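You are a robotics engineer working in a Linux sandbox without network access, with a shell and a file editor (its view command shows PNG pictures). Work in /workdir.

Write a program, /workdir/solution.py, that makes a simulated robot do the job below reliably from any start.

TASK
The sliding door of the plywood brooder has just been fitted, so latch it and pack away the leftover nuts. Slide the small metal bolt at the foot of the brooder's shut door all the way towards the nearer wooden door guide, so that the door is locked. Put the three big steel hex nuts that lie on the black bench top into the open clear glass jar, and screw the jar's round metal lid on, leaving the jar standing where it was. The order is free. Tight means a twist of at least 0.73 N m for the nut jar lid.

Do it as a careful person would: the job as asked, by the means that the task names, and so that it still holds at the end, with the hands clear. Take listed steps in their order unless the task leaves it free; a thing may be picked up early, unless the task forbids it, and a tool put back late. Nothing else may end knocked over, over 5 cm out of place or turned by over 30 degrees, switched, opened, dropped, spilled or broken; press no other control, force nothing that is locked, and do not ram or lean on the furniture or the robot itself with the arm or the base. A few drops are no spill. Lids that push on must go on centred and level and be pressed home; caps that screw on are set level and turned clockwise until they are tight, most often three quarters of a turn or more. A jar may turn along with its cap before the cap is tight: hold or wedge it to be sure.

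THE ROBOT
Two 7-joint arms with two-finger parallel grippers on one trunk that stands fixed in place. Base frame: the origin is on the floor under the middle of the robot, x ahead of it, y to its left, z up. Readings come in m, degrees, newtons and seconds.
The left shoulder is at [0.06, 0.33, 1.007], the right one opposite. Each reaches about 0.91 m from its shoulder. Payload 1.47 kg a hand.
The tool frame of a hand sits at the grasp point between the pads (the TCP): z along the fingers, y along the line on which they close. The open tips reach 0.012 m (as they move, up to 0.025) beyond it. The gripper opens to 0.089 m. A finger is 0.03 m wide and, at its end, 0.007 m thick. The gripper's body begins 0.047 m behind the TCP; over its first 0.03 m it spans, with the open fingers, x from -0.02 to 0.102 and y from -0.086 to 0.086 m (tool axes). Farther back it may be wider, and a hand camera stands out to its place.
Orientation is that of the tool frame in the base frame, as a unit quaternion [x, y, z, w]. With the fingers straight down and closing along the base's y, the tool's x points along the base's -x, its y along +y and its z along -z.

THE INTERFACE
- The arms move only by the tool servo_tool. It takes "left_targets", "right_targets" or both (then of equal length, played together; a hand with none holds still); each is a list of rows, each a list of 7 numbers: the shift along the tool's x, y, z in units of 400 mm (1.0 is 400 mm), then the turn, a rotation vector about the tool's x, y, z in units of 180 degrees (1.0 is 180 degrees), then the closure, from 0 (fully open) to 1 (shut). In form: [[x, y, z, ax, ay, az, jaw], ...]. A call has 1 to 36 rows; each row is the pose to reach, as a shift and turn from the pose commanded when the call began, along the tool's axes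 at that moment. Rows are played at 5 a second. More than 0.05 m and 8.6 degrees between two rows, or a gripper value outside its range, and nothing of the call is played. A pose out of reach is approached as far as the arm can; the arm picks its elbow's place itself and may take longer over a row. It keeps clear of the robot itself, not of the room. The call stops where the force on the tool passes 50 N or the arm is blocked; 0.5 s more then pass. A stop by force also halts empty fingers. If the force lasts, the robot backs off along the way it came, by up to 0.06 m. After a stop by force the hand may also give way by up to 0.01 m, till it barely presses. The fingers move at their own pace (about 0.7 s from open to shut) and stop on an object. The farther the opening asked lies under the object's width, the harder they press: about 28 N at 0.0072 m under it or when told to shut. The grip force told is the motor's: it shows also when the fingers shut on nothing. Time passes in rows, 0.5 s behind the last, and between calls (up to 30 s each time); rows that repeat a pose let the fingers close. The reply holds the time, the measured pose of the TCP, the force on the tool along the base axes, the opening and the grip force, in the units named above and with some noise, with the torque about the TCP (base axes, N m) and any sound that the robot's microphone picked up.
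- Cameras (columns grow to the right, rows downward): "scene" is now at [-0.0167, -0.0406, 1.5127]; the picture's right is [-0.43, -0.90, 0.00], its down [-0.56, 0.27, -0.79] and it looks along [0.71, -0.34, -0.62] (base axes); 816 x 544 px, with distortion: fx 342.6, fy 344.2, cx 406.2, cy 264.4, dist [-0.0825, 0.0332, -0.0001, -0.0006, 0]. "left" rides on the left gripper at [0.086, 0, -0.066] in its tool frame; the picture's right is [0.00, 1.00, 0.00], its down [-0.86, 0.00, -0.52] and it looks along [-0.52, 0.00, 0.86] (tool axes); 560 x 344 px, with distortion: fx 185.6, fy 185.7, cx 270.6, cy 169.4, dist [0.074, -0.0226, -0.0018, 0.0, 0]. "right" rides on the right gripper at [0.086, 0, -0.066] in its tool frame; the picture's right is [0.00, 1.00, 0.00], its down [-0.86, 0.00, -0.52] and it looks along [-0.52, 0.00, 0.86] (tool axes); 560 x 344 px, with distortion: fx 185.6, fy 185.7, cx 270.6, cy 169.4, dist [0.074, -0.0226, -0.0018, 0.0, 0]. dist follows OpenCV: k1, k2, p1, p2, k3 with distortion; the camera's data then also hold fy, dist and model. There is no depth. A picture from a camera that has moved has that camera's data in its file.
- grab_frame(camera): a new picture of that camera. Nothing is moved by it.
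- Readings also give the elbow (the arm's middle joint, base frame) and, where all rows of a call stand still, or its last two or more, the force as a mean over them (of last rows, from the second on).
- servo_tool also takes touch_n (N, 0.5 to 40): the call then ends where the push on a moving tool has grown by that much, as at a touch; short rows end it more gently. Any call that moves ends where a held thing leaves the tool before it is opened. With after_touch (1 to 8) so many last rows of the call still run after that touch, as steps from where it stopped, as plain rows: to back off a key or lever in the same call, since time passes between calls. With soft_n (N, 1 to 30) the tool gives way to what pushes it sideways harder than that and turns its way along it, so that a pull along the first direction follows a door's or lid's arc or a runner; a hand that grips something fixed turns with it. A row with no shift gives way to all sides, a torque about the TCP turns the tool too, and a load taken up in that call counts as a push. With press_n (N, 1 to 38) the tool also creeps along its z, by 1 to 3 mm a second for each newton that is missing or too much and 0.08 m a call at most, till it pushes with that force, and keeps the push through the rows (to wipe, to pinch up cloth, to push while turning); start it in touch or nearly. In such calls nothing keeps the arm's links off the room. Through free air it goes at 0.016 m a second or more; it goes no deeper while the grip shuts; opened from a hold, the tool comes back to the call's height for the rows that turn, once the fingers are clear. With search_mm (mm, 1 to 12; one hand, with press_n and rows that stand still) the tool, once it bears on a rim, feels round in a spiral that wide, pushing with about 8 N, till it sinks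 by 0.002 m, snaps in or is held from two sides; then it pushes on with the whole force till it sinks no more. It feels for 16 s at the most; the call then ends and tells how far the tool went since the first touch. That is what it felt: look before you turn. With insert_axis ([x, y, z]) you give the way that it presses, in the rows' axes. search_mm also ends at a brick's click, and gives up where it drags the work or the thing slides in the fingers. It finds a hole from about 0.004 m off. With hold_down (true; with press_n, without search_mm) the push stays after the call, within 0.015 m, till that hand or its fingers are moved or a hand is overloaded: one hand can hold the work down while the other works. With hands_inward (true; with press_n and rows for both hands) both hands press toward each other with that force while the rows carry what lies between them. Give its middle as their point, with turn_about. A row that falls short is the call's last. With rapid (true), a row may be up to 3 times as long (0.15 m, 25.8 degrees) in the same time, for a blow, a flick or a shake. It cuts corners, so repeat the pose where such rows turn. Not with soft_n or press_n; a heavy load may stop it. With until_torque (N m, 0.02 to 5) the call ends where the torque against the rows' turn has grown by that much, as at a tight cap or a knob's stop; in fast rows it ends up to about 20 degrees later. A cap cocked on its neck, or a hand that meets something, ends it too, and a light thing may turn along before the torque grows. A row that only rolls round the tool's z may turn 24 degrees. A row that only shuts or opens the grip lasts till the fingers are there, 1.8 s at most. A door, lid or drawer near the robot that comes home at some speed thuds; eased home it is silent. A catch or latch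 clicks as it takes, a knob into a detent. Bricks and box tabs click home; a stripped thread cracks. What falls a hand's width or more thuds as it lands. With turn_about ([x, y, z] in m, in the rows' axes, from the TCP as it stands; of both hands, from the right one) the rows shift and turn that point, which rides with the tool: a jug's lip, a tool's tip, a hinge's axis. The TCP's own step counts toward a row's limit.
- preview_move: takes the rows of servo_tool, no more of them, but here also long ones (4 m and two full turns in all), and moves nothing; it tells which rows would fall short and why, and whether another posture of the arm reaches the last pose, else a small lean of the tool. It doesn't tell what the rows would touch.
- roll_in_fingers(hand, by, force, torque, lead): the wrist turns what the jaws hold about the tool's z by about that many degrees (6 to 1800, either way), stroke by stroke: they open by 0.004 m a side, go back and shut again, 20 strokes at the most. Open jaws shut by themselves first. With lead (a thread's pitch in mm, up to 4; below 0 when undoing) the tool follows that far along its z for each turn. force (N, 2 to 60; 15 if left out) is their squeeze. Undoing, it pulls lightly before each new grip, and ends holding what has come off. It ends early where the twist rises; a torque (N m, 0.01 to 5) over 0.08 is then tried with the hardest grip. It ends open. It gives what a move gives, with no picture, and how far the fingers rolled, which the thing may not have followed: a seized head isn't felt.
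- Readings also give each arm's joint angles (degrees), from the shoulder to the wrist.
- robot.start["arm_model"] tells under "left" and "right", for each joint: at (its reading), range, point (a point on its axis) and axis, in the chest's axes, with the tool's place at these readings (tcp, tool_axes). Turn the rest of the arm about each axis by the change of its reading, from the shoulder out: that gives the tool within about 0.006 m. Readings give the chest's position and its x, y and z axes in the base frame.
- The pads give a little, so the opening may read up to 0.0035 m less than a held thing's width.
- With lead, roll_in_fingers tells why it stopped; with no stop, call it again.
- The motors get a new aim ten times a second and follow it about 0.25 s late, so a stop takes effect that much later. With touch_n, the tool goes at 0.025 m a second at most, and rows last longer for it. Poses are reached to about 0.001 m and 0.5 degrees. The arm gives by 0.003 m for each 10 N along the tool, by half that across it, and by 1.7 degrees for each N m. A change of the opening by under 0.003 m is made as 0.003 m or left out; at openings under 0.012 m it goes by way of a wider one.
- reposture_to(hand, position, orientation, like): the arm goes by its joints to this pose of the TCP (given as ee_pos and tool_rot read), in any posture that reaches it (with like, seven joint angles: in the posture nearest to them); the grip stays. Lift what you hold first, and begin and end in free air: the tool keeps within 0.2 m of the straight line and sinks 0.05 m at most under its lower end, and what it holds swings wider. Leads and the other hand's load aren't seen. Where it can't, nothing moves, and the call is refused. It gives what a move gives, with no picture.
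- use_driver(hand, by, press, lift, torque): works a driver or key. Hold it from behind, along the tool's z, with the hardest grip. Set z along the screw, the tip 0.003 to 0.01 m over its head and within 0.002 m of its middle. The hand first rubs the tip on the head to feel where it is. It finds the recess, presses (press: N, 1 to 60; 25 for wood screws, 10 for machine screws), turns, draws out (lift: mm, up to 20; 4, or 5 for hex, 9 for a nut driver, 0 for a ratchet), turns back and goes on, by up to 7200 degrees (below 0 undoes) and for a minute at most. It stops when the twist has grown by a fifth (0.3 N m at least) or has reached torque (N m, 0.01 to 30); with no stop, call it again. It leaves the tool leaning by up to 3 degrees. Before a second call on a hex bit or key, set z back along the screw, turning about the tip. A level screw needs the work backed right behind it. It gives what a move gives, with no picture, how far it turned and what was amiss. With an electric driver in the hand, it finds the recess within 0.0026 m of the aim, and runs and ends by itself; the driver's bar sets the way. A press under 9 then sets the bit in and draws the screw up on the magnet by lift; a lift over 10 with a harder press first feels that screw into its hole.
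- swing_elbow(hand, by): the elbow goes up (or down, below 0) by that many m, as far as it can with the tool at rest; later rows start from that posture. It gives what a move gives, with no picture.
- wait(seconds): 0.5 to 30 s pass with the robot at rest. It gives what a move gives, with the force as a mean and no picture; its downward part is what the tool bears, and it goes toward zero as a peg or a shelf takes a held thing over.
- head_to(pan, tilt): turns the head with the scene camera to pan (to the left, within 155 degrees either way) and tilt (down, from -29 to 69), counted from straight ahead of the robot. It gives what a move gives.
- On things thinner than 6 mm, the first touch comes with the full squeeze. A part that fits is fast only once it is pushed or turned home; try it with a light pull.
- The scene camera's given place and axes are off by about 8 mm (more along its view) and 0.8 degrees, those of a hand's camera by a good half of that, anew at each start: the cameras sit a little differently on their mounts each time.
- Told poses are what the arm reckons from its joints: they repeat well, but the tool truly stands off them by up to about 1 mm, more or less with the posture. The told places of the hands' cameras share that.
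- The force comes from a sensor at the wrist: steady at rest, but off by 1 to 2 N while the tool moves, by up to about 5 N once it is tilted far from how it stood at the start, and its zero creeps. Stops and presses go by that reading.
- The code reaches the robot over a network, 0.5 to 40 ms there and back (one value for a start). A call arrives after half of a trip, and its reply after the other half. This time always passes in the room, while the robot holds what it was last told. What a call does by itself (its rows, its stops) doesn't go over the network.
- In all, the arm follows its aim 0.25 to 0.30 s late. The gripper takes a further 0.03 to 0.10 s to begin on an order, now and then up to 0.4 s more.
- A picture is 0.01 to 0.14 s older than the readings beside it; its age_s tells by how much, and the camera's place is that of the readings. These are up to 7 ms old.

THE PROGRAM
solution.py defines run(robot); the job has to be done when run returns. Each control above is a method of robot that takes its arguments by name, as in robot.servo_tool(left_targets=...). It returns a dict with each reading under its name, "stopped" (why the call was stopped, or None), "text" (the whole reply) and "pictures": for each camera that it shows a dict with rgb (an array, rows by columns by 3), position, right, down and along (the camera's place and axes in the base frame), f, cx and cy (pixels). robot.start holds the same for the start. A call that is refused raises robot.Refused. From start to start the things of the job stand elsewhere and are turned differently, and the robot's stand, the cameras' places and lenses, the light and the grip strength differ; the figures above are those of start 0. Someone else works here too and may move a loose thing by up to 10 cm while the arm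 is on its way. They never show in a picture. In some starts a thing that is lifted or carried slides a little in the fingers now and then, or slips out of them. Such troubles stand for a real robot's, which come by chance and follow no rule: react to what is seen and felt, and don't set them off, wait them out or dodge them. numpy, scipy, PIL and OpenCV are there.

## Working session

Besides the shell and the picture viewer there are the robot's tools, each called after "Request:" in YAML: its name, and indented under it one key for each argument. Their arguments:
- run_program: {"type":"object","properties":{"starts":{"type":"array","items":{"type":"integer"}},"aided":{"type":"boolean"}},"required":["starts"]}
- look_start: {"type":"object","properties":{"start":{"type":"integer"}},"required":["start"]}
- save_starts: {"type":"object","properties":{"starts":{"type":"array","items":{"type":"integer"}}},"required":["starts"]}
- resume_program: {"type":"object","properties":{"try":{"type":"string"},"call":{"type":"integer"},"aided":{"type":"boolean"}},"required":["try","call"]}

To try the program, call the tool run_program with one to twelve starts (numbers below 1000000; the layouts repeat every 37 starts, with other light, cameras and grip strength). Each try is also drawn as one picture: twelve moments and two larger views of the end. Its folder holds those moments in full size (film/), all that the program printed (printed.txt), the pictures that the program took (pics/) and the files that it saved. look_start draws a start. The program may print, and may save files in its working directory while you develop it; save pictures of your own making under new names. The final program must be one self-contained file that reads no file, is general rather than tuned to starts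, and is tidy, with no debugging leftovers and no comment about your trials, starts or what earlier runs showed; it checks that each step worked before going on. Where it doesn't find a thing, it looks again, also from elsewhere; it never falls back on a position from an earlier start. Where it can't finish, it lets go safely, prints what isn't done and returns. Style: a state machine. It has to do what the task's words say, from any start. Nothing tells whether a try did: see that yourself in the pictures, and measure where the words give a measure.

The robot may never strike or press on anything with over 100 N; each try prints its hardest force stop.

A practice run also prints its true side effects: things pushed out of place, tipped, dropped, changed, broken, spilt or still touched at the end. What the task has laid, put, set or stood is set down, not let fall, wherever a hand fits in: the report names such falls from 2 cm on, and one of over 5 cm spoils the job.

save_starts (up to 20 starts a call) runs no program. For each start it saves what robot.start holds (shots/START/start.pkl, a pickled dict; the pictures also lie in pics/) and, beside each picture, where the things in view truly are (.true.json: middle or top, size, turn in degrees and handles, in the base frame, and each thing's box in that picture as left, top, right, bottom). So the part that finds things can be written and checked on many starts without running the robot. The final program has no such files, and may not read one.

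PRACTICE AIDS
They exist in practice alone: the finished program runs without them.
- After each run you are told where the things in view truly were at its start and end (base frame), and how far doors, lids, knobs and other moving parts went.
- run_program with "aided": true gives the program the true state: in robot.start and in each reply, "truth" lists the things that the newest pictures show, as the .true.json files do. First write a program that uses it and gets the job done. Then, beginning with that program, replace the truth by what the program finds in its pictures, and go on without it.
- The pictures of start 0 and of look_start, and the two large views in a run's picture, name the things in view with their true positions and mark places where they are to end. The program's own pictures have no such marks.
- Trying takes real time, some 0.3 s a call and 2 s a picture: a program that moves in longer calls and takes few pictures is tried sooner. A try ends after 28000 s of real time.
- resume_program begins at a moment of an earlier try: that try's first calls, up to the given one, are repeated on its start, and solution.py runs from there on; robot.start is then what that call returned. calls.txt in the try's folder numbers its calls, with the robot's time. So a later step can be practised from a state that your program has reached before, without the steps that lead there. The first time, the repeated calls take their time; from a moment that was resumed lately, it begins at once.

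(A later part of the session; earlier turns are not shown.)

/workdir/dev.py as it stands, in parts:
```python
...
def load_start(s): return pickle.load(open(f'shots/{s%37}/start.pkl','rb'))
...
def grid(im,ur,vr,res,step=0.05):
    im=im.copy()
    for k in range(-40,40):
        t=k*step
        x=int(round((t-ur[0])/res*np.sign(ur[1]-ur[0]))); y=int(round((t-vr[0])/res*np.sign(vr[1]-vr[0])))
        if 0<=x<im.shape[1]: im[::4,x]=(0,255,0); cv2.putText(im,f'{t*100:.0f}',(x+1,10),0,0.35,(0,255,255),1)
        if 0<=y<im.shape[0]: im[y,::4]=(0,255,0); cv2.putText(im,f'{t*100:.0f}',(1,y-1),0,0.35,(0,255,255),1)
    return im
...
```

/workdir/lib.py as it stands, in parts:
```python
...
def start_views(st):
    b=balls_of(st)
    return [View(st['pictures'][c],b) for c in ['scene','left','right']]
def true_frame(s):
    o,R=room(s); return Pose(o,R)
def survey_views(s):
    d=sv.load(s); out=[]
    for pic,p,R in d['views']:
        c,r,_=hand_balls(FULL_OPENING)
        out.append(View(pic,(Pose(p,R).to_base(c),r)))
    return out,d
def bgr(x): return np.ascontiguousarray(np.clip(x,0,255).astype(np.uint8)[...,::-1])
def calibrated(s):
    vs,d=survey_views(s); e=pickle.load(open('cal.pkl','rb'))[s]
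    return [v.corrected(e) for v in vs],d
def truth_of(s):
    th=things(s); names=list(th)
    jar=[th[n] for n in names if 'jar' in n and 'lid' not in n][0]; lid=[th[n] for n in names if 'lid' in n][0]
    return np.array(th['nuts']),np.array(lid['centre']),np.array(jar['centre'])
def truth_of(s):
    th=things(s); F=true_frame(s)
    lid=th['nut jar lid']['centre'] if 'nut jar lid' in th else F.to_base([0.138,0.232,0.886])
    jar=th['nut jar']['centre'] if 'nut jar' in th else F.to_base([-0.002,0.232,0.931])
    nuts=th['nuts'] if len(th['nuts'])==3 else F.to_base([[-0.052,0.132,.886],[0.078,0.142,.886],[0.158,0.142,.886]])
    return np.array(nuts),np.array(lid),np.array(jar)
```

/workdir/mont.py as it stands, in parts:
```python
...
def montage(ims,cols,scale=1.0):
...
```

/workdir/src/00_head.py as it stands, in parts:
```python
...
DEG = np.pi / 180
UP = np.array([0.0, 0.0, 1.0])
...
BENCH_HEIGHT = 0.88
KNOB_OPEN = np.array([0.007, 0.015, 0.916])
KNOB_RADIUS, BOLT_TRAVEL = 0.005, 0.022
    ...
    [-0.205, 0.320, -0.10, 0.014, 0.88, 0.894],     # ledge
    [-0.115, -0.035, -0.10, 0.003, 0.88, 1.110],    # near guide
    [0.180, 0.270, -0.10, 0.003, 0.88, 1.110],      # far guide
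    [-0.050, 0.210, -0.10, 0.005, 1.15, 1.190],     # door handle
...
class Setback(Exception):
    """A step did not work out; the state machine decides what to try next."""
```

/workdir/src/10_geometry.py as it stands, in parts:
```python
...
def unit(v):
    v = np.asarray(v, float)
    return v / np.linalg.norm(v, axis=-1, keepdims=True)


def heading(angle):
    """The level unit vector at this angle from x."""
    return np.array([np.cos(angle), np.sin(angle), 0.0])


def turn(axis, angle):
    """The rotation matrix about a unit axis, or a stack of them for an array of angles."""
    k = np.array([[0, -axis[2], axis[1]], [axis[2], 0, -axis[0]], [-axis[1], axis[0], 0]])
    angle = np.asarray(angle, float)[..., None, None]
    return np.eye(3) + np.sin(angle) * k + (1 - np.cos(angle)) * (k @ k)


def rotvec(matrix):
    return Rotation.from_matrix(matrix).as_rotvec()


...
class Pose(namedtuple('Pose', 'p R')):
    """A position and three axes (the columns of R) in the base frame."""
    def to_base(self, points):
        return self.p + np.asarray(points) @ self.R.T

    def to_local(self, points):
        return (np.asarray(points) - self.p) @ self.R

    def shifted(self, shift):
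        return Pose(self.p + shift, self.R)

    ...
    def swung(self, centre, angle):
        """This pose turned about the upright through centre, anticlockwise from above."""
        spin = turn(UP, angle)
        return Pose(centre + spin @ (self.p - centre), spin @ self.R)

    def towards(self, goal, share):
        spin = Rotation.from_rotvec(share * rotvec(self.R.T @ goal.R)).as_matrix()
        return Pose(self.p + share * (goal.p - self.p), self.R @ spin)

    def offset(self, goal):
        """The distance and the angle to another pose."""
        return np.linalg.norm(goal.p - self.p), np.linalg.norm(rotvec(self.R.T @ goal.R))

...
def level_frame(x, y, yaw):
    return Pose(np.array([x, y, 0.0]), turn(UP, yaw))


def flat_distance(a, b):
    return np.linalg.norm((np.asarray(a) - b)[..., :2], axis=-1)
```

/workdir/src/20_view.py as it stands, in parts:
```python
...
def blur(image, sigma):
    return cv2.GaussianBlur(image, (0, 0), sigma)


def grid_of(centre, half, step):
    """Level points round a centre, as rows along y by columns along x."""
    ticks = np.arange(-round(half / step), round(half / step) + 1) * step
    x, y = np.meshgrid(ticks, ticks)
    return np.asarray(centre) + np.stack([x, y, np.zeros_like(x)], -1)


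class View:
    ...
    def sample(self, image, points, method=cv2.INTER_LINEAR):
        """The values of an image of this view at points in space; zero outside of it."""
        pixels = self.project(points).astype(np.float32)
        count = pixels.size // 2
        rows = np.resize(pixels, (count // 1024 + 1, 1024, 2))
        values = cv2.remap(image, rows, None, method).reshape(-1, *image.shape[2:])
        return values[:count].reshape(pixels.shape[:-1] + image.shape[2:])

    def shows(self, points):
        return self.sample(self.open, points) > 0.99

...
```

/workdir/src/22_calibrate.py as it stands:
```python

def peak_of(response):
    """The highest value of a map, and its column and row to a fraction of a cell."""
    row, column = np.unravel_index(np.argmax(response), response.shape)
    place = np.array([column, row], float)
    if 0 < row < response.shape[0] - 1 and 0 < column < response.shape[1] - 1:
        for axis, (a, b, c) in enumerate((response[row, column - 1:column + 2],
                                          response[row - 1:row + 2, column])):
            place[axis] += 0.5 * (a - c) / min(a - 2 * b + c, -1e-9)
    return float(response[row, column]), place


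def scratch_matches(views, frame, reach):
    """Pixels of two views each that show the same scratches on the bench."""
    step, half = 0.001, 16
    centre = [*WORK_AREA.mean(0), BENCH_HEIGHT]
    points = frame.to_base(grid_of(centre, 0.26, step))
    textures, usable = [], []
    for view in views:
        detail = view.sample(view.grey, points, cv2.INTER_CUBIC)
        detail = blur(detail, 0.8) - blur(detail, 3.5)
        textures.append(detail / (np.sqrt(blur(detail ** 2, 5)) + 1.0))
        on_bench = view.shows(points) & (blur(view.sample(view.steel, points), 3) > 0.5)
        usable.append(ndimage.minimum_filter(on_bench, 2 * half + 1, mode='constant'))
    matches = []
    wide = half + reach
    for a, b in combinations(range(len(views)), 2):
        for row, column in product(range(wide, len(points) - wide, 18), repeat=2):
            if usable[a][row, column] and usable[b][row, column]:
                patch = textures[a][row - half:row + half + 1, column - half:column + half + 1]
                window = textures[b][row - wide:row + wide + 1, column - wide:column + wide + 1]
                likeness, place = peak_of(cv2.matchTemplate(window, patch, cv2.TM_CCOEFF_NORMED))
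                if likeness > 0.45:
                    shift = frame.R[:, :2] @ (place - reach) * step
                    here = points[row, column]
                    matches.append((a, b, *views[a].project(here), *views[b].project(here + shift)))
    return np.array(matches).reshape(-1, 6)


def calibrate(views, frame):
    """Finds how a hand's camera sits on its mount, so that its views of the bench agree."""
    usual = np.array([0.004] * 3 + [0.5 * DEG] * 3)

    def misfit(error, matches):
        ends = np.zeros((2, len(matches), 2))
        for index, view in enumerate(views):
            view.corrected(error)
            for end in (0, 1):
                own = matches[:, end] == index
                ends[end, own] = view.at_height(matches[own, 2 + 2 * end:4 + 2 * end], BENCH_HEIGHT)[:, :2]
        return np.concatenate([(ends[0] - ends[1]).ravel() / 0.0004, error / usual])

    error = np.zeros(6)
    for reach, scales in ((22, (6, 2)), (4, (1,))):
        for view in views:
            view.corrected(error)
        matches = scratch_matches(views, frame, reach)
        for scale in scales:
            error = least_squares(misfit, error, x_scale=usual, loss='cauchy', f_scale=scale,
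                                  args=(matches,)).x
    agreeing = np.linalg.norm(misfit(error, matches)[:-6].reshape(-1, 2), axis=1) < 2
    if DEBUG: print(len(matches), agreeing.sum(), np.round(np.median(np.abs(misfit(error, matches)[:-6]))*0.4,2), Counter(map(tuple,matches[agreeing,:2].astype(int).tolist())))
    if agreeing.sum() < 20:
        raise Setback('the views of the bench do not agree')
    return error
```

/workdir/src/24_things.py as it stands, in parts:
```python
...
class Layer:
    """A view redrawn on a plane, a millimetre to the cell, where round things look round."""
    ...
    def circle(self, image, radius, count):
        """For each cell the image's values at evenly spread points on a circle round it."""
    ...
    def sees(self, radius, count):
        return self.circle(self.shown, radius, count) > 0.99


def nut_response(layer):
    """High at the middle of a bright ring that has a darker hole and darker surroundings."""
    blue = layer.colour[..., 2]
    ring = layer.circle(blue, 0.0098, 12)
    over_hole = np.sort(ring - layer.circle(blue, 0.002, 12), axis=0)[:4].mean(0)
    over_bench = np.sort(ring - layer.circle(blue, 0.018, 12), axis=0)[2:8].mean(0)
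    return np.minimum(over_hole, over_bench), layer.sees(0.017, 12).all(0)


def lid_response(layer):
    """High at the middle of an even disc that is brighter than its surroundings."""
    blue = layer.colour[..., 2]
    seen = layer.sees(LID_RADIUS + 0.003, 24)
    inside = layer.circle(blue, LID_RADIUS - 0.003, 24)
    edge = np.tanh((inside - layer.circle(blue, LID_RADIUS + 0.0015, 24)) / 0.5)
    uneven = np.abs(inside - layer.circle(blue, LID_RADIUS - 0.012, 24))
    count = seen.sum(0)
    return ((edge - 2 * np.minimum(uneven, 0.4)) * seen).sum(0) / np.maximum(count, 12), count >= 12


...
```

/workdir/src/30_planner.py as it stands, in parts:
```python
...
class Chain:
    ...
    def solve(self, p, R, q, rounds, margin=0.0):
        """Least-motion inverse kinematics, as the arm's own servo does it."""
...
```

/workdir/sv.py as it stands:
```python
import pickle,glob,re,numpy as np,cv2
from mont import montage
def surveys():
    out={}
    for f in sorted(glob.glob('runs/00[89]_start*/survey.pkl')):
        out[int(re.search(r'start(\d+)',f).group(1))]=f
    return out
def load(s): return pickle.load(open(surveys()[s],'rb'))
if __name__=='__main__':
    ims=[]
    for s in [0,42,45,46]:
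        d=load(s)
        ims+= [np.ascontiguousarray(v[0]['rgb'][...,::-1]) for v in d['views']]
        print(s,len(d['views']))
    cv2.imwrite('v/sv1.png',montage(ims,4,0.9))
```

View /workdir/v/t8.png

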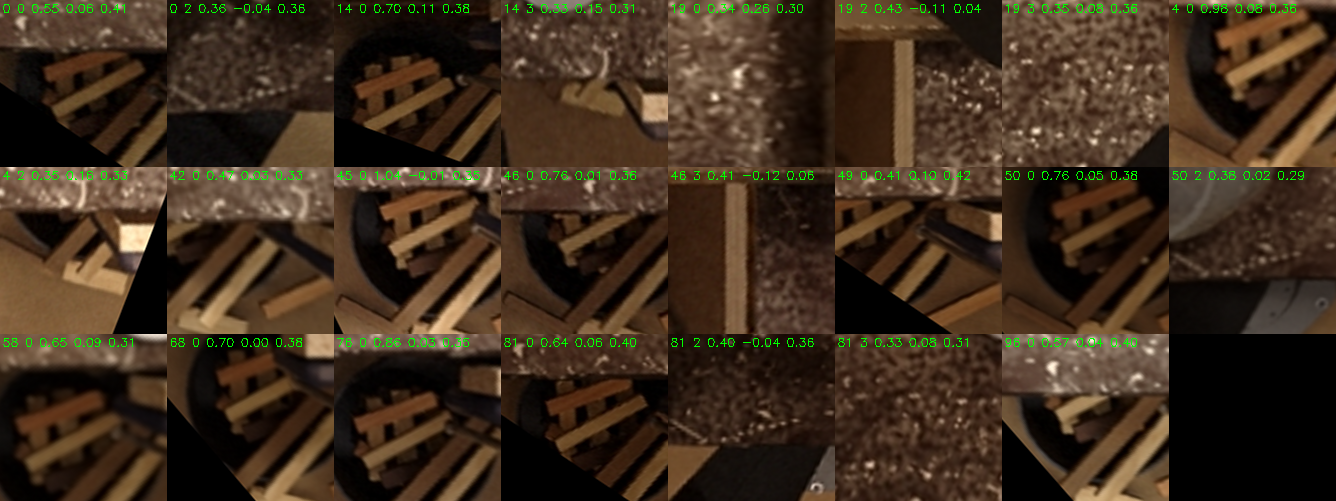

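```bash
cd /workdir && python3 - <<'EOF'
p='/workdir/src/24_things.py'; s=open(p).read()
a=s.index("def nut_response"); b=s.index("def lid_response")
s=s[:a]+'''def nut_response(layer):
    """High at the middle of an even, pale ring that has a darker hole and darker surroundings."""
    blue = layer.colour[..., 2]
    pale = blue - layer.colour[..., 0]
    ring = np.sort(layer.circle(blue, 0.0098, 12), axis=0)
    over_hole = ring[1] - layer.circle(blue, 0.002, 4).mean(0)
    over_bench = ring[1] - np.median(layer.circle(blue, 0.018, 12), axis=0)
    paler = layer.circle(pale, 0.0098, 12).mean(0) - np.median(layer.circle(pale, 0.019, 12), axis=0)
    score = np.tanh(np.minimum(np.minimum(over_hole, over_bench), 3 * paler) / 0.7)
    return score - 0.7 * (ring[-2] - ring[1]), layer.sees(0.017, 12).all(0)


'''+s[b:]
open(p,'w').write(s)
EOF
sed -i 's/for lib.MIX,lib.SOFT in\[.*/for lib.MIX in [0]:/' t7.py; python3 t7.py
```

```text
('lid', 0) 15 true [0.64 0.76 0.81] err [1.04 1.9 ] false [0.19 0.33] margin [0.5  0.51 0.51]
('lid', 2) 15 true [0.76 0.81 0.84] err [1.04 1.62] false [0.23 0.36] margin [0.42 0.48 0.55]
('lid', 3) 15 true [0.71 0.8  0.83] err [0.97 1.61] false [0.21 0.34] margin [0.43 0.49 0.51]
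('nut', 0) 45 true [0.61 0.81 0.86] err [1.16 2.62] false [0.12 0.24] margin [0.45 0.46 0.56]
('nut', 2) 45 true [0.5  0.77 0.84] err [1.26 3.02] false [0.07 0.19] margin [0.34 0.43 0.58]
('nut', 3) 45 true [0.52 0.8  0.86] err [1.32 3.11] false [0.09 0.22] margin [0.43 0.47 0.63]
('rim0', 0) 15 true [0.57 0.81 0.9 ] err [0.87 1.5 ] false [0.2  0.27] margin [0.43 0.58 0.6 ]
('rim0', 2) 15 true [0.8  0.81 0.82] err [0.76 1.9 ] false [0.21 0.39] margin [0.41 0.52 0.57]
('rim0', 3) 15 true [0.56 0.71 0.78] err [0.8 2. ] false [0.21 0.37] margin [0.37 0.41 0.45]
```

```bash
cd /workdir && cat > t9.py <<'EOF'
from lib import *
ims=[]
for k in (0,1,3):
  acc=0;w=0
  for s in sv.surveys():
    vs,d=calibrated(s); F=true_frame(s); v=vs[k]
    X,Z=np.meshgrid(np.arange(-0.25,0.36,0.0008),np.arange(1.23,0.87,-0.0008))
    P=F.to_base(np.stack([X,np.full_like(X,0.001),Z],-1))
    ok=v.shows(P)[...,None]; im=v.sample(v.rgb,P,cv2.INTER_CUBIC)
    acc=acc+im*ok; w=w+ok
  im=bgr(acc/np.maximum(w,1)*1.6); ims.append(grid(im,(-0.25,0.36),(1.23,0.87),0.0008) )
cv2.imwrite('v/t9.png',montage(ims,2,1.0))
EOF
python3 t9.py
```

```text
(no output)
```

View /workdir/v/t9.png

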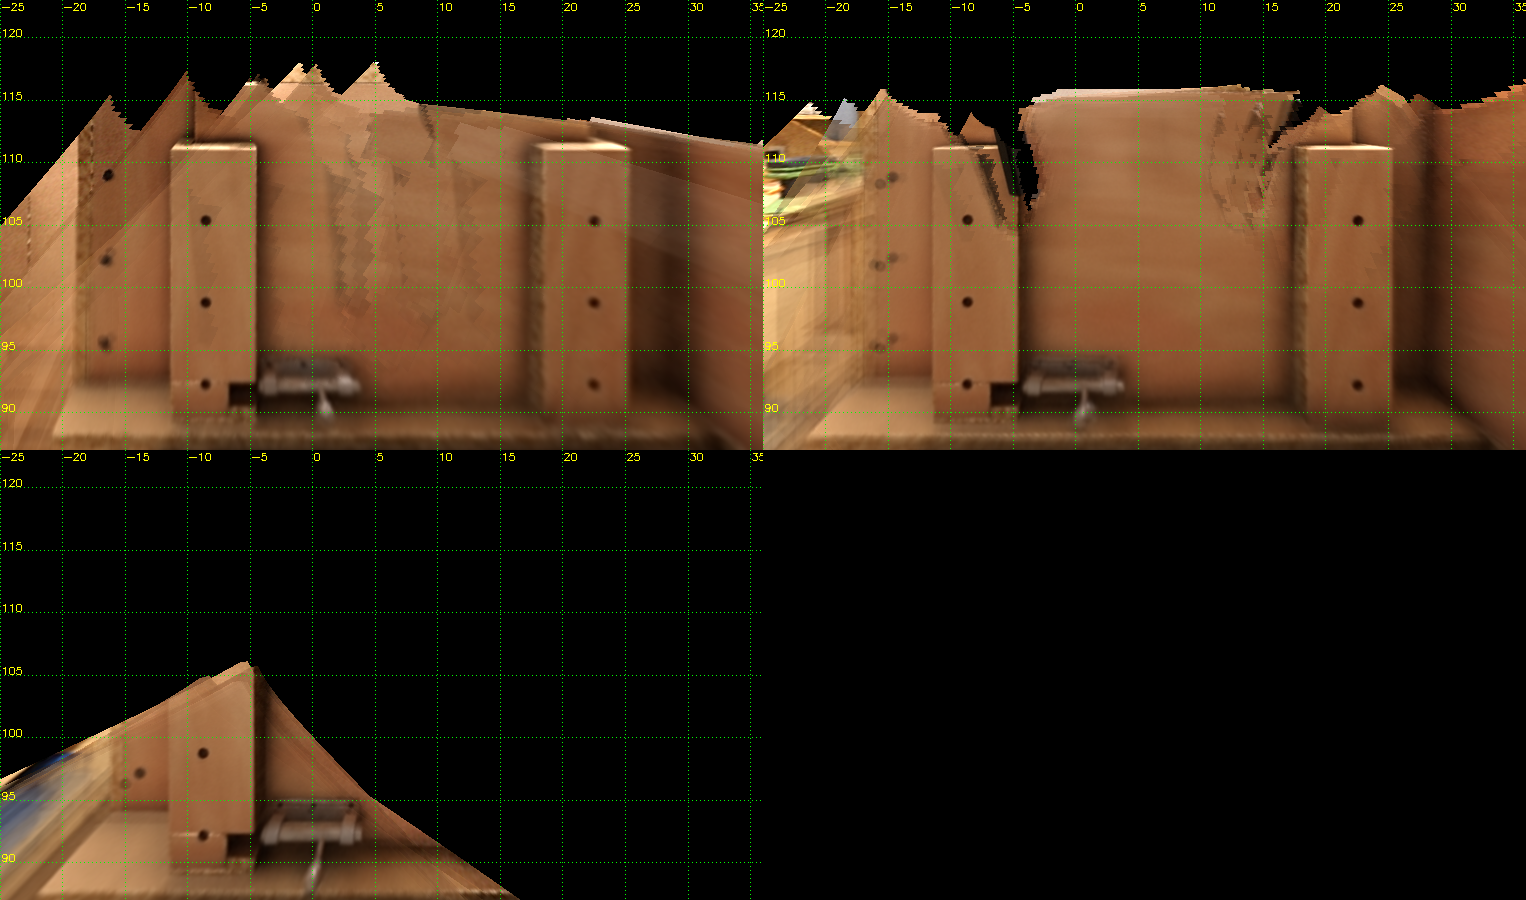

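```bash
cd /workdir && cat > t10.py <<'EOF'
from lib import *
np.set_printoptions(linewidth=200,suppress=True,precision=4)
S=np.array([[x,0.001,z] for x in(-0.086,0.225) for z in(0.922,0.988,1.053)])
res=[[] for _ in S]; ims=[]
for s in sv.surveys():
    vs,d=calibrated(s); F=true_frame(s)
    for i,sp in enumerate(S):
        A=np.zeros((3,3));b=np.zeros(3);n=0
        for v in vs:
            t=np.arange(-30,31)*0.0005; X,Z=np.meshgrid(t,t)
            P=F.to_base(sp+np.stack([X,0*X,Z],-1))
            if not v.shows(P).all(): continue
            g=np.log(v.sample(v.grey,P,cv2.INTER_CUBIC).clip(0)+4); r=(blur(g,12)-blur(g,3))[15:-15,15:-15]
            val,p=peak_of(r)
            if val<0.15: continue
            Q=F.to_base(sp+np.array([p[0]-15,0,p[1]-15])*0.0005); u=unit(Q-v.camera.p); M=np.eye(3)-np.outer(u,u); A+=M;b+=M@Q;n+=1
        if n>=2: res[i].append(F.to_local(np.linalg.solve(A,b)))
    for k in (1,3):
        v=vs[k]; P=F.to_base(grid_of([-0.005,0.005,0.916],0.05,0.0005))[60:150]
        im=bgr(v.sample(v.rgb,P,cv2.INTER_CUBIC)*1.5); cv2.drawMarker(im,(124,60),(0,255,0),cv2.MARKER_CROSS,5)
        ims+= [im,np.clip((v.sample(v.steel,P))*255,0,255).astype(np.uint8)]
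for r in res: r=np.array(r); print(len(r),np.median(r,0),r.std(0))
cv2.imwrite('v/t10.png',montage(ims,8,1.0))
EOF
python3 t10.py
```

```text
15 [-0.0859  0.0034  0.9256] [0.0006 0.0008 0.0006]
15 [-0.0859  0.0034  0.9908] [0.0007 0.0007 0.0005]
5 [-0.0857  0.0039  1.0559] [0.0009 0.001  0.0007]
15 [0.2229 0.0032 0.9249] [0.0007 0.0013 0.0009]
9 [0.2228 0.004  0.9899] [0.0032 0.0032 0.0025]
9 [0.223  0.0039 1.0555] [0.0026 0.0024 0.0012]
```

View /workdir/v/t10.png

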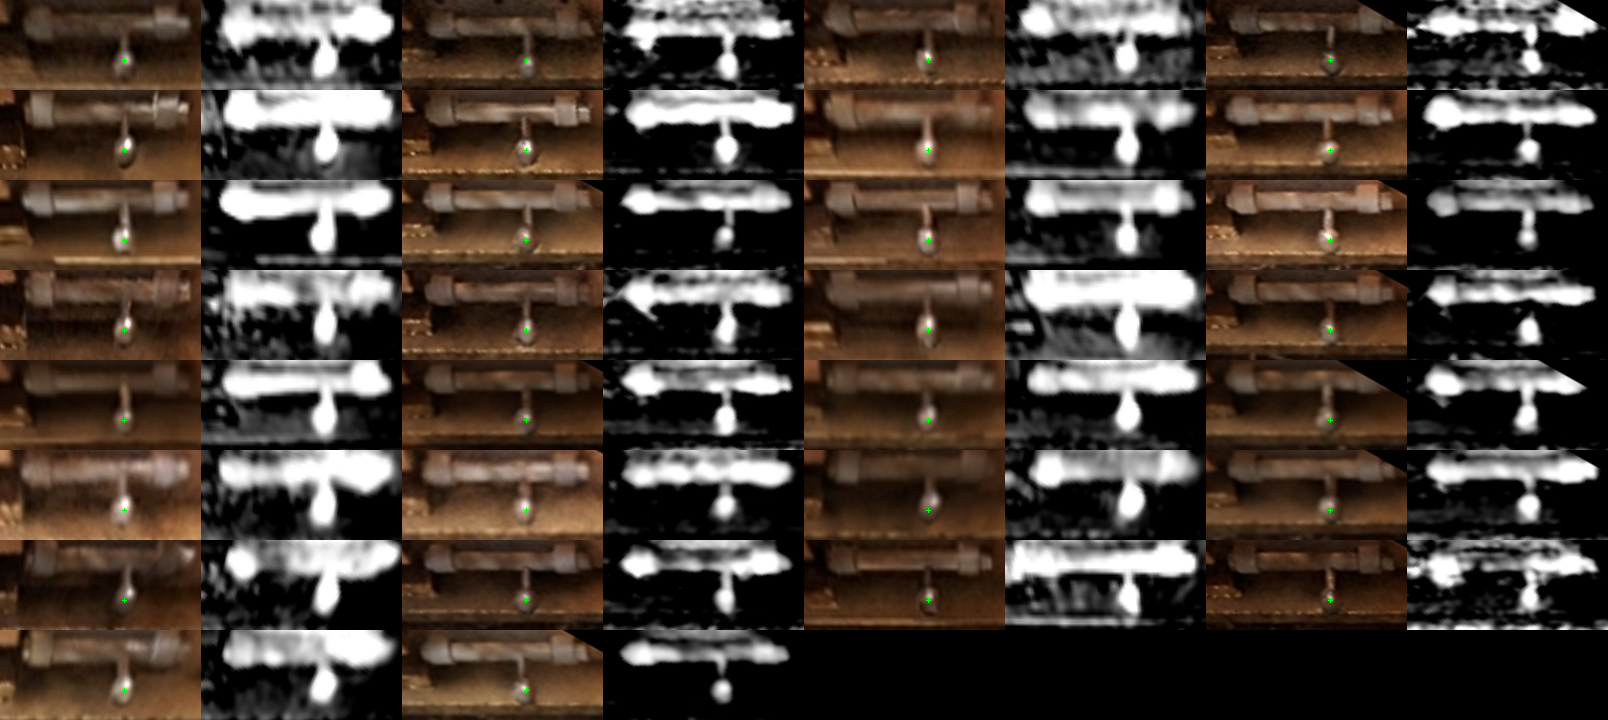

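```bash
cd /workdir && python3 - <<'EOF'
p='/workdir/src/00_head.py'; s=open(p).read()
s=s.replace("""KNOB_OPEN = np""","""SCREWS = np.array([(x, 0.0035, z) for x in (-0.0859, 0.2229) for z in (0.9255, 0.9905, 1.0555)])
KNOB_OPEN = np""")
s=s.replace("[-0.115, -0.035, -0.10, 0.003, 0.88, 1.110]","[-0.114, -0.044, -0.10, 0.004, 0.88, 1.116]").replace("[0.180, 0.270, -0.10, 0.003, 0.88, 1.110]","[0.180, 0.254, -0.10, 0.004, 0.88, 1.116]")
open(p,'w').write(s)
EOF
cat > src/21_brooder.py <<'EOF'


# ---------------------------------------------------------------- finding the brooder

def peak_of(response):
    """The highest value of a map, and its column and row to a fraction of a cell."""
    row, column = np.unravel_index(np.argmax(response), response.shape)
    place = np.array([column, row], float)
    if 0 < row < response.shape[0] - 1 and 0 < column < response.shape[1] - 1:
        for axis, (a, b, c) in enumerate((response[row, column - 1:column + 2],
                                          response[row - 1:row + 2, column])):
            place[axis] += 0.5 * (a - c) / min(a - 2 * b + c, -1e-9)
    return float(response[row, column]), place


def bench_corners(views, count=10):
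    """Frames in which the grey bench top would lie in a corner of two wooden walls."""
    step = 0.01
    points = grid_of([0.3, 0.0, BENCH_HEIGHT], 1.1, step)
    evidence = sum((2 * view.sample(view.steel, points) - 1) * view.shows(points) for view in views)
    evidence = np.clip(evidence, -1.5, 1.5).astype(np.float32)
    pivot = np.array([0.2, 0.1, 0.0])
    yaws = np.arange(0, 360, 3) * DEG
    scores = []
    for yaw in yaws:
        x, y, _ = np.moveaxis(grid_of(np.zeros(3), 0.42, step) @ turn(UP, yaw) + pivot, -1, 0)
        kernel = np.zeros(x.shape, np.float32)
        for weight, x0, x1, y0, y1 in ((1.0, -0.05, 0.31, 0.03, 0.28), (-0.4, -0.12, 0.40, -0.08, 0.01),
                                       (-0.4, 0.33, 0.41, 0.01, 0.36)):
            part = (x0 < x) & (x < x1) & (y0 < y) & (y < y1)
            kernel += weight * part / part.sum()
        scores.append(cv2.filter2D(evidence, -1, kernel, borderType=cv2.BORDER_CONSTANT))
    scores = np.array(scores)
    peaks = np.argwhere(scores == ndimage.maximum_filter(scores, (9, 7, 7), mode='wrap'))
    peaks = sorted(peaks, key=lambda peak: -scores[tuple(peak)])[:count]
    return [level_frame(*(points[row, column] - turn(UP, yaws[k]) @ pivot)[:2], yaws[k])
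            for k, row, column in peaks]


def dark_spots(view):
    """One at small dark spots on plain wood, such as screw heads; zero elsewhere."""
    spots = np.zeros_like(view.grey)
    for radius in (3, 5, 8):
        shade = np.log(blur(view.grey, radius / 5) + 4)
        around = np.array([np.roll(shade, np.round(radius * heading(angle)[:2]).astype(int), (0, 1))
                           for angle in np.arange(12) * 30 * DEG])
        spots = np.maximum(spots, around.min(0) - shade - 0.3 * np.ptp(around, axis=0))
    on_wood = blur(view.steel, 5) < 0.6
    return np.clip(spots / 0.12, 0, 1) * on_wood * view.open


def screw_fit(view, spots, frame):
    """The frame near this one in which the door guides' screws fall best on dark spots."""
    shifts = grid_of(np.zeros(3), 0.04, 0.003).reshape(-1, 1, 3)
    middle = frame.to_base(SCREWS.mean(0))
    best = (0.0, frame)
    if frame.to_local(view.camera.p)[1] < 0.03:
        return best
    for angle, lift in product(np.arange(-7, 7.1) * DEG, (-0.012, -0.006, 0, 0.006, 0.012)):
        turned = frame.swung(middle, angle)
        hits = view.sample(spots, turned.to_base(SCREWS) + shifts + lift * UP).sum(1) - 10 * abs(lift)
        if hits.max() > best[0]:
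            best = (hits.max(), turned.shifted(shifts[hits.argmax(), 0]))
    return best


def find_brooder(views):
    """The brooder's frame to about a centimetre, or None if these views leave it in doubt."""
    spots = [blur(cv2.dilate(dark_spots(view), np.ones((3, 3))), 0.6) for view in views]
    found = []
    for corner in bench_corners(views):
        fits = [screw_fit(view, own, corner) for view, own in zip(views, spots)]
        found.append((sum(max(0, hits - 2) for hits, _ in fits), fits, corner))
    return found
EOF
python3 - <<'EOF'
p='/workdir/src/22_calibrate.py'; s=open(p).read()
a=s.index("def peak_of"); b=s.index("def scratch_matches")
s=s[:a]+"# ---------------------------------------------------------------- calibrating a hand's camera\n\n"+s[b:]
open(p,'w').write(s)
EOF
cat > t11.py <<'EOF'
from lib import *
import sys,time
from multiprocessing import Pool
np.set_printoptions(linewidth=200,suppress=True,precision=1)
def err(F,G):
    c=np.array([.1,.1,.88]); return flat_distance(F.to_base(c),G.to_base(c))*1000, F.offset(G)[1]/DEG
def one(a):
    s,kind=a
    cv2.setNumThreads(1)
    st=load_start(s) if kind=='s' else sv.load(s)['start']
    F=true_frame(s); vs=start_views(st); t=time.time()
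    found=find_brooder(vs); t=time.time()-t
    good=[i for i,f in enumerate(found) if err(F,f[2])[0]<45 and err(F,f[2])[1]<10]
    far=[f for f in found if err(F,f[2])[0]>90 or err(F,f[2])[1]>25]
    b=max(far,key=lambda f:f[0])
    if not good: return f'{s} NONE'
    f=found[good[0]]
    return f'{s:3d} rank {good[0]} corner {np.array(err(F,f[2]))} score {f[0]:.1f} {np.array([h for h,_ in f[1]])} errs {np.array([err(F,g) for h,g in f[1] if h>3]).ravel()} | false {b[0]:.1f} {np.array([h for h,_ in b[1]])} {t:.1f}s'
if __name__=='__main__':
    with Pool(os.cpu_count()) as p: print('\n'.join(p.map(one,[(s,'s') for s in range(37)]+[(s,'v') for s in sv.surveys() if s>36])))
EOF
nproc; time python3 t11.py
```

```text
2
  0 rank 1 corner [26.  0.] score 10.7 [5.8 5.  5.9] errs [15.2  0.   8.7  1.   9.3  0. ] | false 2.0 [0. 4. 0.] 0.8s
  1 rank 0 corner [19.9  0. ] score 9.6 [5.7 5.9 4. ] errs [9.8 1.  6.  0.  5.2 0. ] | false 0.4 [0.  2.4 0. ] 0.8s
  2 rank 0 corner [12.5  0. ] score 6.7 [5.9 2.  4.8] errs [10.2  1.   3.9  0. ] | false 1.9 [0.  3.9 0. ] 0.7s
  3 rank 0 corner [26.3  3. ] score 10.2 [5.9 6.  4.3] errs [18.6  0.   7.2  1.   7.5  0. ] | false 1.5 [0.  3.5 0. ] 0.7s
  4 rank 0 corner [33.3  0. ] score 6.9 [5.  1.  5.9] errs [6.5 1.  2.8 0. ] | false 0.1 [0.  0.  2.1] 0.8s
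  5 rank 0 corner [17.  0.] score 1.4 [1.9 2.  3.4] errs [10.8  0. ] | false 0.0 [1.  0.9 1.1] 0.9s
  6 rank 0 corner [19.7  0. ] score 9.8 [4.  6.  5.8] errs [7.2 0.  6.3 0.  2.1 0. ] | false 0.7 [1.1 1.9 2.7] 0.9s
  7 rank 1 corner [23.  0.] score 8.4 [4.9 5.  4.5] errs [11.4  0.   4.7  0.   6.8  0. ] | false 2.1 [0.  4.1 0. ] 0.9s
  8 rank 0 corner [23.4  0. ] score 4.6 [1.  3.  5.6] errs [5.1 0. ] | false 0.0 [0. 0. 1.] 0.9s
  9 rank 0 corner [18.2  0. ] score 10.8 [6.  5.  5.8] errs [11.   0.   9.2  1.   7.2  0. ] | false 0.0 [0. 0. 0.] 0.7s
 10 rank 1 corner [16.8  0. ] score 9.9 [5.9 6.  4. ] errs [2.8 0.  2.8 0.  1.7 1. ] | false 1.9 [0.  3.9 0. ] 0.8s
 11 rank 0 corner [22.8  0. ] score 10.2 [5.  6.  5.2] errs [4.5 0.  8.4 0.  3.9 0. ] | false 1.5 [2.2 3.3 0. ] 0.8s
 12 rank 0 corner [23.2  0. ] score 7.9 [6. 6. 0.] errs [3.4 1.  5.2 0. ] | false 2.0 [3.  3.  0.3] 0.9s
 13 rank 0 corner [26.3  3. ] score 9.8 [5.  6.  4.8] errs [8.6 0.  4.7 1.  4.2 0. ] | false 2.6 [0.  4.6 0. ] 0.6s
 14 rank 1 corner [32.3  0. ] score 9.0 [6. 6. 3.] errs [0.  0.  7.7 1. ] | false 1.4 [0.  3.4 0. ] 0.7s
 15 rank 0 corner [20.4  0. ] score 9.0 [3.9 5.9 5.2] errs [11.7  0.   5.6  1.   7.9  0. ] | false 1.0 [0. 3. 0.] 0.9s
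 16 rank 1 corner [24.2  0. ] score 11.0 [5.9 5.9 5.2] errs [ 8.7  1.  11.7  0.   3.1  0. ] | false 0.9 [0.  2.9 0. ] 0.9s
 17 rank 0 corner [16.2  0. ] score 10.7 [5.  6.  5.7] errs [11.6  0.   6.1  0.   4.3  1. ] | false 0.9 [0.  2.9 0. ] 0.8s
 18 rank 0 corner [13.6  0. ] score 10.4 [6.  5.9 4.5] errs [3.9 0.  7.2 1.  6.1 0. ] | false 1.2 [0.  3.2 0. ] 0.8s
 19 rank 0 corner [18.7  0. ] score 7.8 [6.  5.8 1. ] errs [12.8  1.   4.7  0. ] | false 0.8 [0.  2.8 0. ] 0.9s
 20 rank 1 corner [24.6  0. ] score 8.9 [5.  6.  3.9] errs [5.7 1.  6.  0.  4.4 0. ] | false 0.8 [0.  2.8 0. ] 0.9s
 21 rank 0 corner [25.4  0. ] score 10.6 [6.  5.9 4.7] errs [6.1 0.  6.9 0.  0.3 0. ] | false 1.0 [0. 3. 0.] 0.8s
 22 rank 1 corner [26.9  0. ] score 4.7 [5.9 2.8 0. ] errs [14.1  1. ] | false 1.7 [2.9 2.8 1.6] 0.9s
 23 rank 1 corner [32.7  0. ] score 11.8 [6.  5.9 5.9] errs [20.5  1.   7.3  0.  10.3  0. ] | false 0.9 [0.  2.9 0. ] 0.9s
 24 rank 1 corner [29.6  0. ] score 7.8 [4.2 4.  5.6] errs [16.8  4.   3.1  0.   9.2  0. ] | false 1.4 [3.4 0.  0. ] 0.7s
 25 rank 0 corner [17.6  0. ] score 9.7 [4.  6.  5.7] errs [21.3  1.   7.9  1.   5.9  1. ] | false 1.1 [0.  3.1 0. ] 0.7s
 26 rank 1 corner [25.  0.] score 6.7 [5.  2.  5.7] errs [ 1.2  0.  11.6  0. ] | false 0.9 [1.6 1.7 2.9] 0.9s
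 27 rank 0 corner [25.5  0. ] score 8.7 [3.9 6.  4.8] errs [15.3  0.   4.7  0.   4.6  1. ] | false 1.3 [2.3 2.9 1.7] 0.8s
 28 rank 0 corner [16.5  0. ] score 8.9 [3.  6.  5.9] errs [9.4 0.  7.9 0. ] | false 0.5 [0.  2.5 0. ] 0.7s
 29 rank 0 corner [17.7  0. ] score 9.7 [5.9 4.9 4.9] errs [21.3  0.   4.8  1.   5.1  1. ] | false 1.7 [0.  3.7 0. ] 0.7s
 30 rank 1 corner [39.2  0. ] score 5.2 [3.1 3.9 4.2] errs [16.1  4.   6.5  1.   4.7  1. ] | false 1.5 [0.  3.5 0. ] 0.6s
 31 rank 0 corner [20.3  0. ] score 7.2 [6.  2.2 5. ] errs [13.2  0.  12.1  1. ] | false 1.0 [0. 3. 0.] 0.8s
 32 rank 0 corner [21.9  0. ] score 10.1 [4.4 5.8 6. ] errs [18.1  1.   2.3  0.   8.1  0. ] | false 2.0 [0. 4. 0.] 0.7s
 33 rank 0 corner [39.6  0. ] score 10.7 [5.8 6.  4.9] errs [13.3  1.   2.2  0.   6.1  1. ] | false 2.7 [3.4 3.3 0. ] 0.8s
 34 rank 0 corner [12.  0.] score 6.0 [6. 0. 4.] errs [ 9.   0.  12.4  0. ] | false 1.8 [2.9 0.2 2.9] 0.8s
 35 rank 0 corner [20.8  0. ] score 10.1 [5.  6.  5.2] errs [22.   0.   5.2  1.   5.8  0. ] | false 1.9 [0.  3.9 0. ] 0.7s
 36 rank 0 corner [13.3  0. ] score 8.7 [3.  5.9 5.7] errs [6.3 1.  2.5 0. ] | false 0.0 [0. 0. 2.] 0.7s
 42 rank 0 corner [22.1  0. ] score 3.4 [3.  2.  4.4] errs [1.4 0. ] | false 0.3 [0.  0.  2.3] 0.8s
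 45 rank 0 corner [22.1  0. ] score 2.0 [0.2 3.  3. ] errs [] | false 0.5 [0.  0.  2.5] 0.8s
 46 rank 0 corner [18.2  0. ] score 6.9 [4. 3. 6.] errs [11.9  1.   7.4  0. ] | false 0.0 [0. 0. 0.] 0.7s
 49 rank 1 corner [23.2  0. ] score 6.9 [5. 3. 5.] errs [7.2 0.  2.  1. ] | false 0.8 [2.8 1.6 0.3] 0.8s
 50 rank 0 corner [13.7  0. ] score 9.9 [4.9 5.9 5.1] errs [13.6  1.   5.3  1.   7.4  1. ] | false 1.4 [0.  3.4 0. ] 0.7s
 58 rank 0 corner [23.5  0. ] score 8.7 [5.9 5.9 2.9] errs [12.5  0.  15.2  0. ] | false 1.5 [0.  3.5 0. ] 0.8s
 63 rank 0 corner [24.9  0. ] score 8.0 [6.  6.  0.6] errs [9.6 0.  0.7 0. ] | false 1.0 [0. 3. 0.] 0.8s
 68 rank 0 corner [6.5 0. ] score 9.8 [5.  5.9 4.9] errs [6.3 0.  6.8 1.  3.9 0. ] | false 2.8 [3.  3.6 2.2] 0.8s
 76 rank 0 corner [7.9 0. ] score 10.3 [4.9 5.9 5.4] errs [19.6  0.   9.4  0.   5.3  0. ] | false 0.6 [0.  2.6 0. ] 0.8s
 81 rank 1 corner [9.5 0. ] score 9.6 [5.  5.  5.6] errs [9.7 0.  6.3 0.  4.3 1. ] | false 2.3 [0.  4.3 0. ] 0.9s
 96 rank 1 corner [24.8  0. ] score 7.4 [5.9 3.  4.5] errs [12.1  1.   3.6  0. ] | false 0.6 [2.6 0.  0. ] 0.9s
real	0m21.190s
user	0m39.511s
sys	0m1.147s
```

```bash
cd /workdir && python3 - <<'EOF'
p='/workdir/src/21_brooder.py'; s=open(p).read()
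a=s.index("def bench_corners"); 
s=s[:a]+'''def bench_corners(views, count=8):
    """Frames in which the grey bench top would lie in a corner of two wooden walls."""
    step = 0.01
    points = grid_of([0.3, 0.0, BENCH_HEIGHT], 1.1, step)
    evidence = sum((2 * view.sample(view.steel, points) - 1) * view.shows(points) for view in views)
    evidence = np.clip(evidence, -1.5, 1.5).astype(np.float32)
    pivot = np.array([0.2, 0.1, 0.0])
    yaws = np.arange(0, 360, 3) * DEG
    scores = []
    for yaw in yaws:
        x, y, _ = np.moveaxis(grid_of(np.zeros(3), 0.42, step) @ turn(UP, yaw) + pivot, -1, 0)
        kernel = np.zeros(x.shape, np.float32)
        for weight, x0, x1, y0, y1 in ((1.0, -0.05, 0.31, 0.03, 0.28),
                                       (-0.4, -0.12, 0.40, -0.08, 0.01),
                                       (-0.4, 0.33, 0.41, 0.01, 0.36)):
            part = (x0 < x) & (x < x1) & (y0 < y) & (y < y1)
            kernel += weight * part / part.sum()
        scores.append(cv2.filter2D(evidence, -1, kernel, borderType=cv2.BORDER_CONSTANT))
    scores = np.array(scores)
    peaks = np.argwhere(scores == ndimage.maximum_filter(scores, (9, 7, 7), mode='wrap'))
    peaks = peaks[np.argsort(-scores[tuple(peaks.T)])[:count]]
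    return [level_frame(*(points[row, column] - turn(UP, yaws[k]) @ pivot)[:2], yaws[k])
            for k, row, column in peaks]


def dark_spots(view):
    """The contrast of small dark spots on plain wood, such as screw heads; zero elsewhere."""
    spots = np.zeros_like(view.grey)
    for radius in (3, 5, 8):
        shade = np.log(blur(view.grey, radius / 5) + 4)
        around = np.array([np.roll(shade, np.round(radius * heading(angle)[:2]).astype(int), (0, 1))
                           for angle in np.arange(12) * 30 * DEG])
        spots = np.maximum(spots, around.min(0) - shade - 0.3 * np.ptp(around, axis=0))
    return spots * (blur(view.steel, 5) < 0.6) * view.open


def screw_marks(view):
    """One at and close to what may be a screw head, zero elsewhere."""
    return blur(cv2.dilate(np.minimum(dark_spots(view) / 0.12, 1), np.ones((3, 3))), 0.6)


def fit_screws(views, marks, frame, shift, step, swing, lifts=(0.0,)):
    """The frame near this one that lays the door guides' screws on marks, and their sum there."""
    shifts = grid_of(np.zeros(3), shift, step).reshape(-1, 1, 3)
    middle = frame.to_base(SCREWS.mean(0))
    facing = [(view, own) for view, own in zip(views, marks) if frame.to_local(view.camera.p)[1] > 0.03]
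    best = (frame, 0.0)
    for angle, lift in product(np.linspace(-swing, swing, 15), lifts if facing else ()):
        turned = frame.swung(middle, angle)
        screws = turned.to_base(SCREWS) + shifts + lift * UP
        hits = sum(view.sample(own, screws).sum(1) for view, own in facing) - 10 * abs(lift)
        if hits.max() > best[1]:
            best = (turned.shifted(shifts[hits.argmax(), 0]), hits.max())
    return best


def find_brooder(views):
    """The brooder's likeliest frame, good to a centimetre or two, and whether it is beyond doubt."""
    marks = [screw_marks(view) for view in views]
    found = []
    for corner in bench_corners(views):
        fits = [fit_screws([view], [own], corner, 0.045, 0.003, 7 * DEG, np.linspace(-0.012, 0.012, 5))
                for view, own in zip(views, marks)]
        frame, weights = corner, 1e-6
        for fitted, hits in fits:
            weight = max(0.0, hits - 3.2) ** 2
            weights += weight
            frame = frame.towards(fitted, weight / weights)
        found.append((sum(max(0.0, hits - 2) for _, hits in fits), frame))
    support, frame = max(found, key=lambda entry: entry[0])
    rivals = [other for other, rival in found
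              if frame.offset(rival)[0] > 0.06 or frame.offset(rival)[1] > 15 * DEG]
    return frame, support > 2.5 + max(rivals + [1.5])


def refine_brooder(views, frame):
    """The brooder's frame to a millimetre, from calibrated views."""
    frame, hits = fit_screws(views, [screw_marks(view) for view in views], frame, 0.035, 0.002, 4 * DEG)
    if hits < 5:
        raise Setback('the door guides are not where they seemed to be')
    spots = [blur(dark_spots(view), 0.7) for view in views]
    return fit_screws(views, spots, frame, 0.004, 0.0004, 1.0 * DEG)[0]


def bolt_travel(views, frame):
    """How far the bolt's knob has been slid from its open place, or None if it is not seen."""
    travels = np.arange(-0.006, BOLT_TRAVEL + 0.006, 0.0005)
    profiles = []
    for view in views:
        line = frame.to_base(KNOB_OPEN - travels[:, None] * [1, 0, 0])
        knobs = line[:, None] + grid_of(np.zeros(3), 0.002, 0.001).reshape(-1, 3)
        beside = [knobs + side * 0.009 * frame.R[:, 0] for side in (-1, 1)]
        if all(view.shows(points).all() for points in beside):
            knob, *wood = (view.sample(view.blueness, points).mean(1) for points in [knobs] + beside)
            profiles.append(knob - np.mean(wood, axis=0))
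    profile = np.mean(profiles, axis=0) if profiles else np.zeros(1)
    return travels[profile.argmax()] if profile.max() > 0.08 else None
'''
open(p,'w').write(s)
p='/workdir/src/22_calibrate.py'; s=open(p).read()
s=''.join(l for l in s.splitlines(True) if 'DEBUG' not in l)
s=s.replace("[0.004] * 3 + [0.5 * DEG] * 3","[0.004, 0.004, 0.008] + [0.5 * DEG] * 3")
open(p,'w').write(s)
p='/workdir/src/24_things.py'; s=open(p).read()
s+='''

def locate(views, response, least, centre, half, allowed=None):
    """The places at centre's height and near it where views show a thing, the clearest first."""
    plane = Pose(np.asarray(centre, float), np.eye(3))
    scores = [np.where(seen, score, 0) for score, seen in (response(Layer(v, plane, half)) for v in views)]
    score = np.sort(scores, axis=0)[-2:].mean(0)
    points = grid_of(centre, half, Layer.STEP)
    places = []
    for _ in range(12):
        peak = np.unravel_index(score.argmax(), score.shape)
        if score[peak] < least:
            break
        distance = flat_distance(points, points[peak])
        weights = np.maximum(score - 0.65 * score[peak], 0) * (distance < 0.006)
        place = np.tensordot(weights, points, 2) / weights.sum()
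        if allowed is None or allowed(place):
            places.append((place, float(score[peak])))
        score[distance < 0.022] = 0
    return places
'''
open(p,'w').write(s)
EOF
cat > t12.py <<'EOF'
from lib import *
import time
np.set_printoptions(linewidth=200,suppress=True,precision=1)
for s in sv.surveys():
    vs,d=survey_views(s); F=true_frame(s); t=time.time()
    G,sure=find_brooder(start_views(d['start']))
    e=calibrate(vs,G); H=refine_brooder(vs,G); nuts,lid,jar=truth_of(s)
    def er(G): return np.append(F.to_local(G.p)[:2]*1000,rotvec(F.R.T@G.R)[2]/DEG)
    b=[vs[0],vs[2],vs[3]]; c=H.to_base([.05,.24,.893])
    N=locate(b,nut_response,0.3,c,0.3); L=locate(b,lid_response,0.45,c,0.3); J=locate(b,rim_response,0.45,c+0.09*UP,0.3)
    print(s,sure,er(G),er(H),'bolt',np.array([(bolt_travel([v],H) or np.nan)*1000 for v in vs]),'nuts',[np.round([flat_distance(nuts,p).min()*1000,sc*10],1) for p,sc in N],[np.round([flat_distance(lid,p)*1000,sc*10],1) for p,sc in L],[np.round([flat_distance(jar,p)*1000,sc*10],1) for p,sc in J],f'{time.time()-t:.0f}s')
EOF
python3 t12.py | sed 's/array//g'
```

```text
0 True [ 2.5 -8.2 -0.2] [ 0.8  2.4 -0. ] bolt [1.5 0.5 nan 0.5] nuts [([1.6, 9.5]), ([1.9, 8.8]), ([1.6, 8.6])] [([1.8, 8.5])] [([0.9, 8.7])] 4s
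14 True [-4.5  2.1 -0.5] [ 0.3 -0.2  0.1] bolt [1.5 1.  nan 0.5] nuts [([0.1, 9.4]), ([0.1, 8.8]), ([0.3, 8.7])] [([0.1, 8.8])] [([0.4, 8.6])] 4s
19 True [ 5.5 -1.8  0.5] [ 0.1  0.3 -0. ] bolt [-0.5 -0.5  nan  0.5] nuts [([0.9, 9.3]), ([0.5, 8.4]), ([1.1, 8.1])] [([1.3, 8.7])] [([0.5, 9.2])] 4s
4 True [ 3.9 -1.4  0.3] [-0.9  0.3  0.2] bolt [0.5 0.  nan 0.5] nuts [([0.7, 9.1]), ([1. , 8.1]), ([1.1, 6.9])] [([1.1, 7.6])] [([0.5, 8.4])] 4s
42 False [1. 1. 0.] [ 0.2 -0.8 -0.1] bolt [0.  1.5 nan 1.5] nuts [([1.2, 8.3]), ([1.2, 8.2]), ([1.3, 7.9])] [([1.4, 8.1])] [([1.8, 8.4])] 4s
45 False [ 2. 22.  0.] [-0.4 -0.3  0.3] bolt [-0.5  1.   nan  1.5] nuts [([0.7, 8.4]), ([0.7, 8.4]), ([0.7, 8.1])] [([0.9, 8.6])] [([0.6, 8.5])] 4s
46 True [ 4.4 -4.7  0.1] [0.4 0.3 0.1] bolt [0.  0.5 nan 1. ] nuts [([0.9, 9.5]), ([0.7, 8.8]), ([1.1, 8.4])] [([0.8, 8.8])] [([0.9, 9. ])] 4s
49 True [-2.  -4.5  0.5] [-0.1  0.1  0.2] bolt [ 0.  1. nan  1.] nuts [([0.3, 9.4]), ([0.6, 8.6]), ([0.8, 8.5])] [([1. , 8.6])] [([0.9, 9.1])] 4s
50 True [-4.  -0.9 -1. ] [ 0.8 -0.1  0. ] bolt [0.  1.  nan 1.5] nuts [([0.6, 9.5]), ([0.2, 8.8]), ([0.5, 8.5])] [([0.7, 8.2])] [([0.9, 8.1])] 4s
58 True [-6.2 -8.1 -0. ] [-1.1 -0.3  0.1] bolt [-0.5 -0.5  nan  1.5] nuts [([1.2, 9.2]), ([0.6, 8.7]), ([1.4, 8.3])] [([1.4, 8.2])] [([1.3, 8.9])] 4s
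63 True [ 1.5  4.7 -0. ] [-0.7 -0.3 -0.1] bolt [-0.5  0.   nan  1. ] nuts [([0.5, 9.1]), ([0.4, 6.9]), ([0.4, 5.8])] [([0.6, 7.2])] [([0.8, 8.4])] 4s
68 True [-3.6  0.3 -0.5] [ 0.1 -1.2  0. ] bolt [-0.5 -1.   1.   1.5] nuts [([1.5, 8.9]), ([1.2, 8.8]), ([1.1, 8.7])] [([0.6, 8.5])] [([1.7, 7.9])] 4s
76 True [ 4.1 -8.7 -0. ] [ 0.2 -0.2 -0. ] bolt [ 2.  -1.   3.   1.5] nuts [([0.1, 8.8]), ([0.4, 8.7]), ([0.6, 8.7])] [([1. , 8.2])] [([1.8, 7.9])] 4s
81 True [ 3.4 -5.1  0.5] [ 0.3 -0.2 -0.1] bolt [-0.5  0.   nan  1. ] nuts [([0.4, 9.5]), ([0.3, 9.2]), ([0.4, 8.7])] [([0.8, 9. ])] [([0.6, 9.3])] 4s
96 True [-8.7  8.6 -0.8] [-1.3 -0.3  0. ] bolt [ 0.5 -0.5  1.5  1.5] nuts [([0.5, 9.3]), ([0.6, 7.9]), ([1.2, 7.5])] [([1.6, 8.4])] [([0.3, 8. ])] 4s
```

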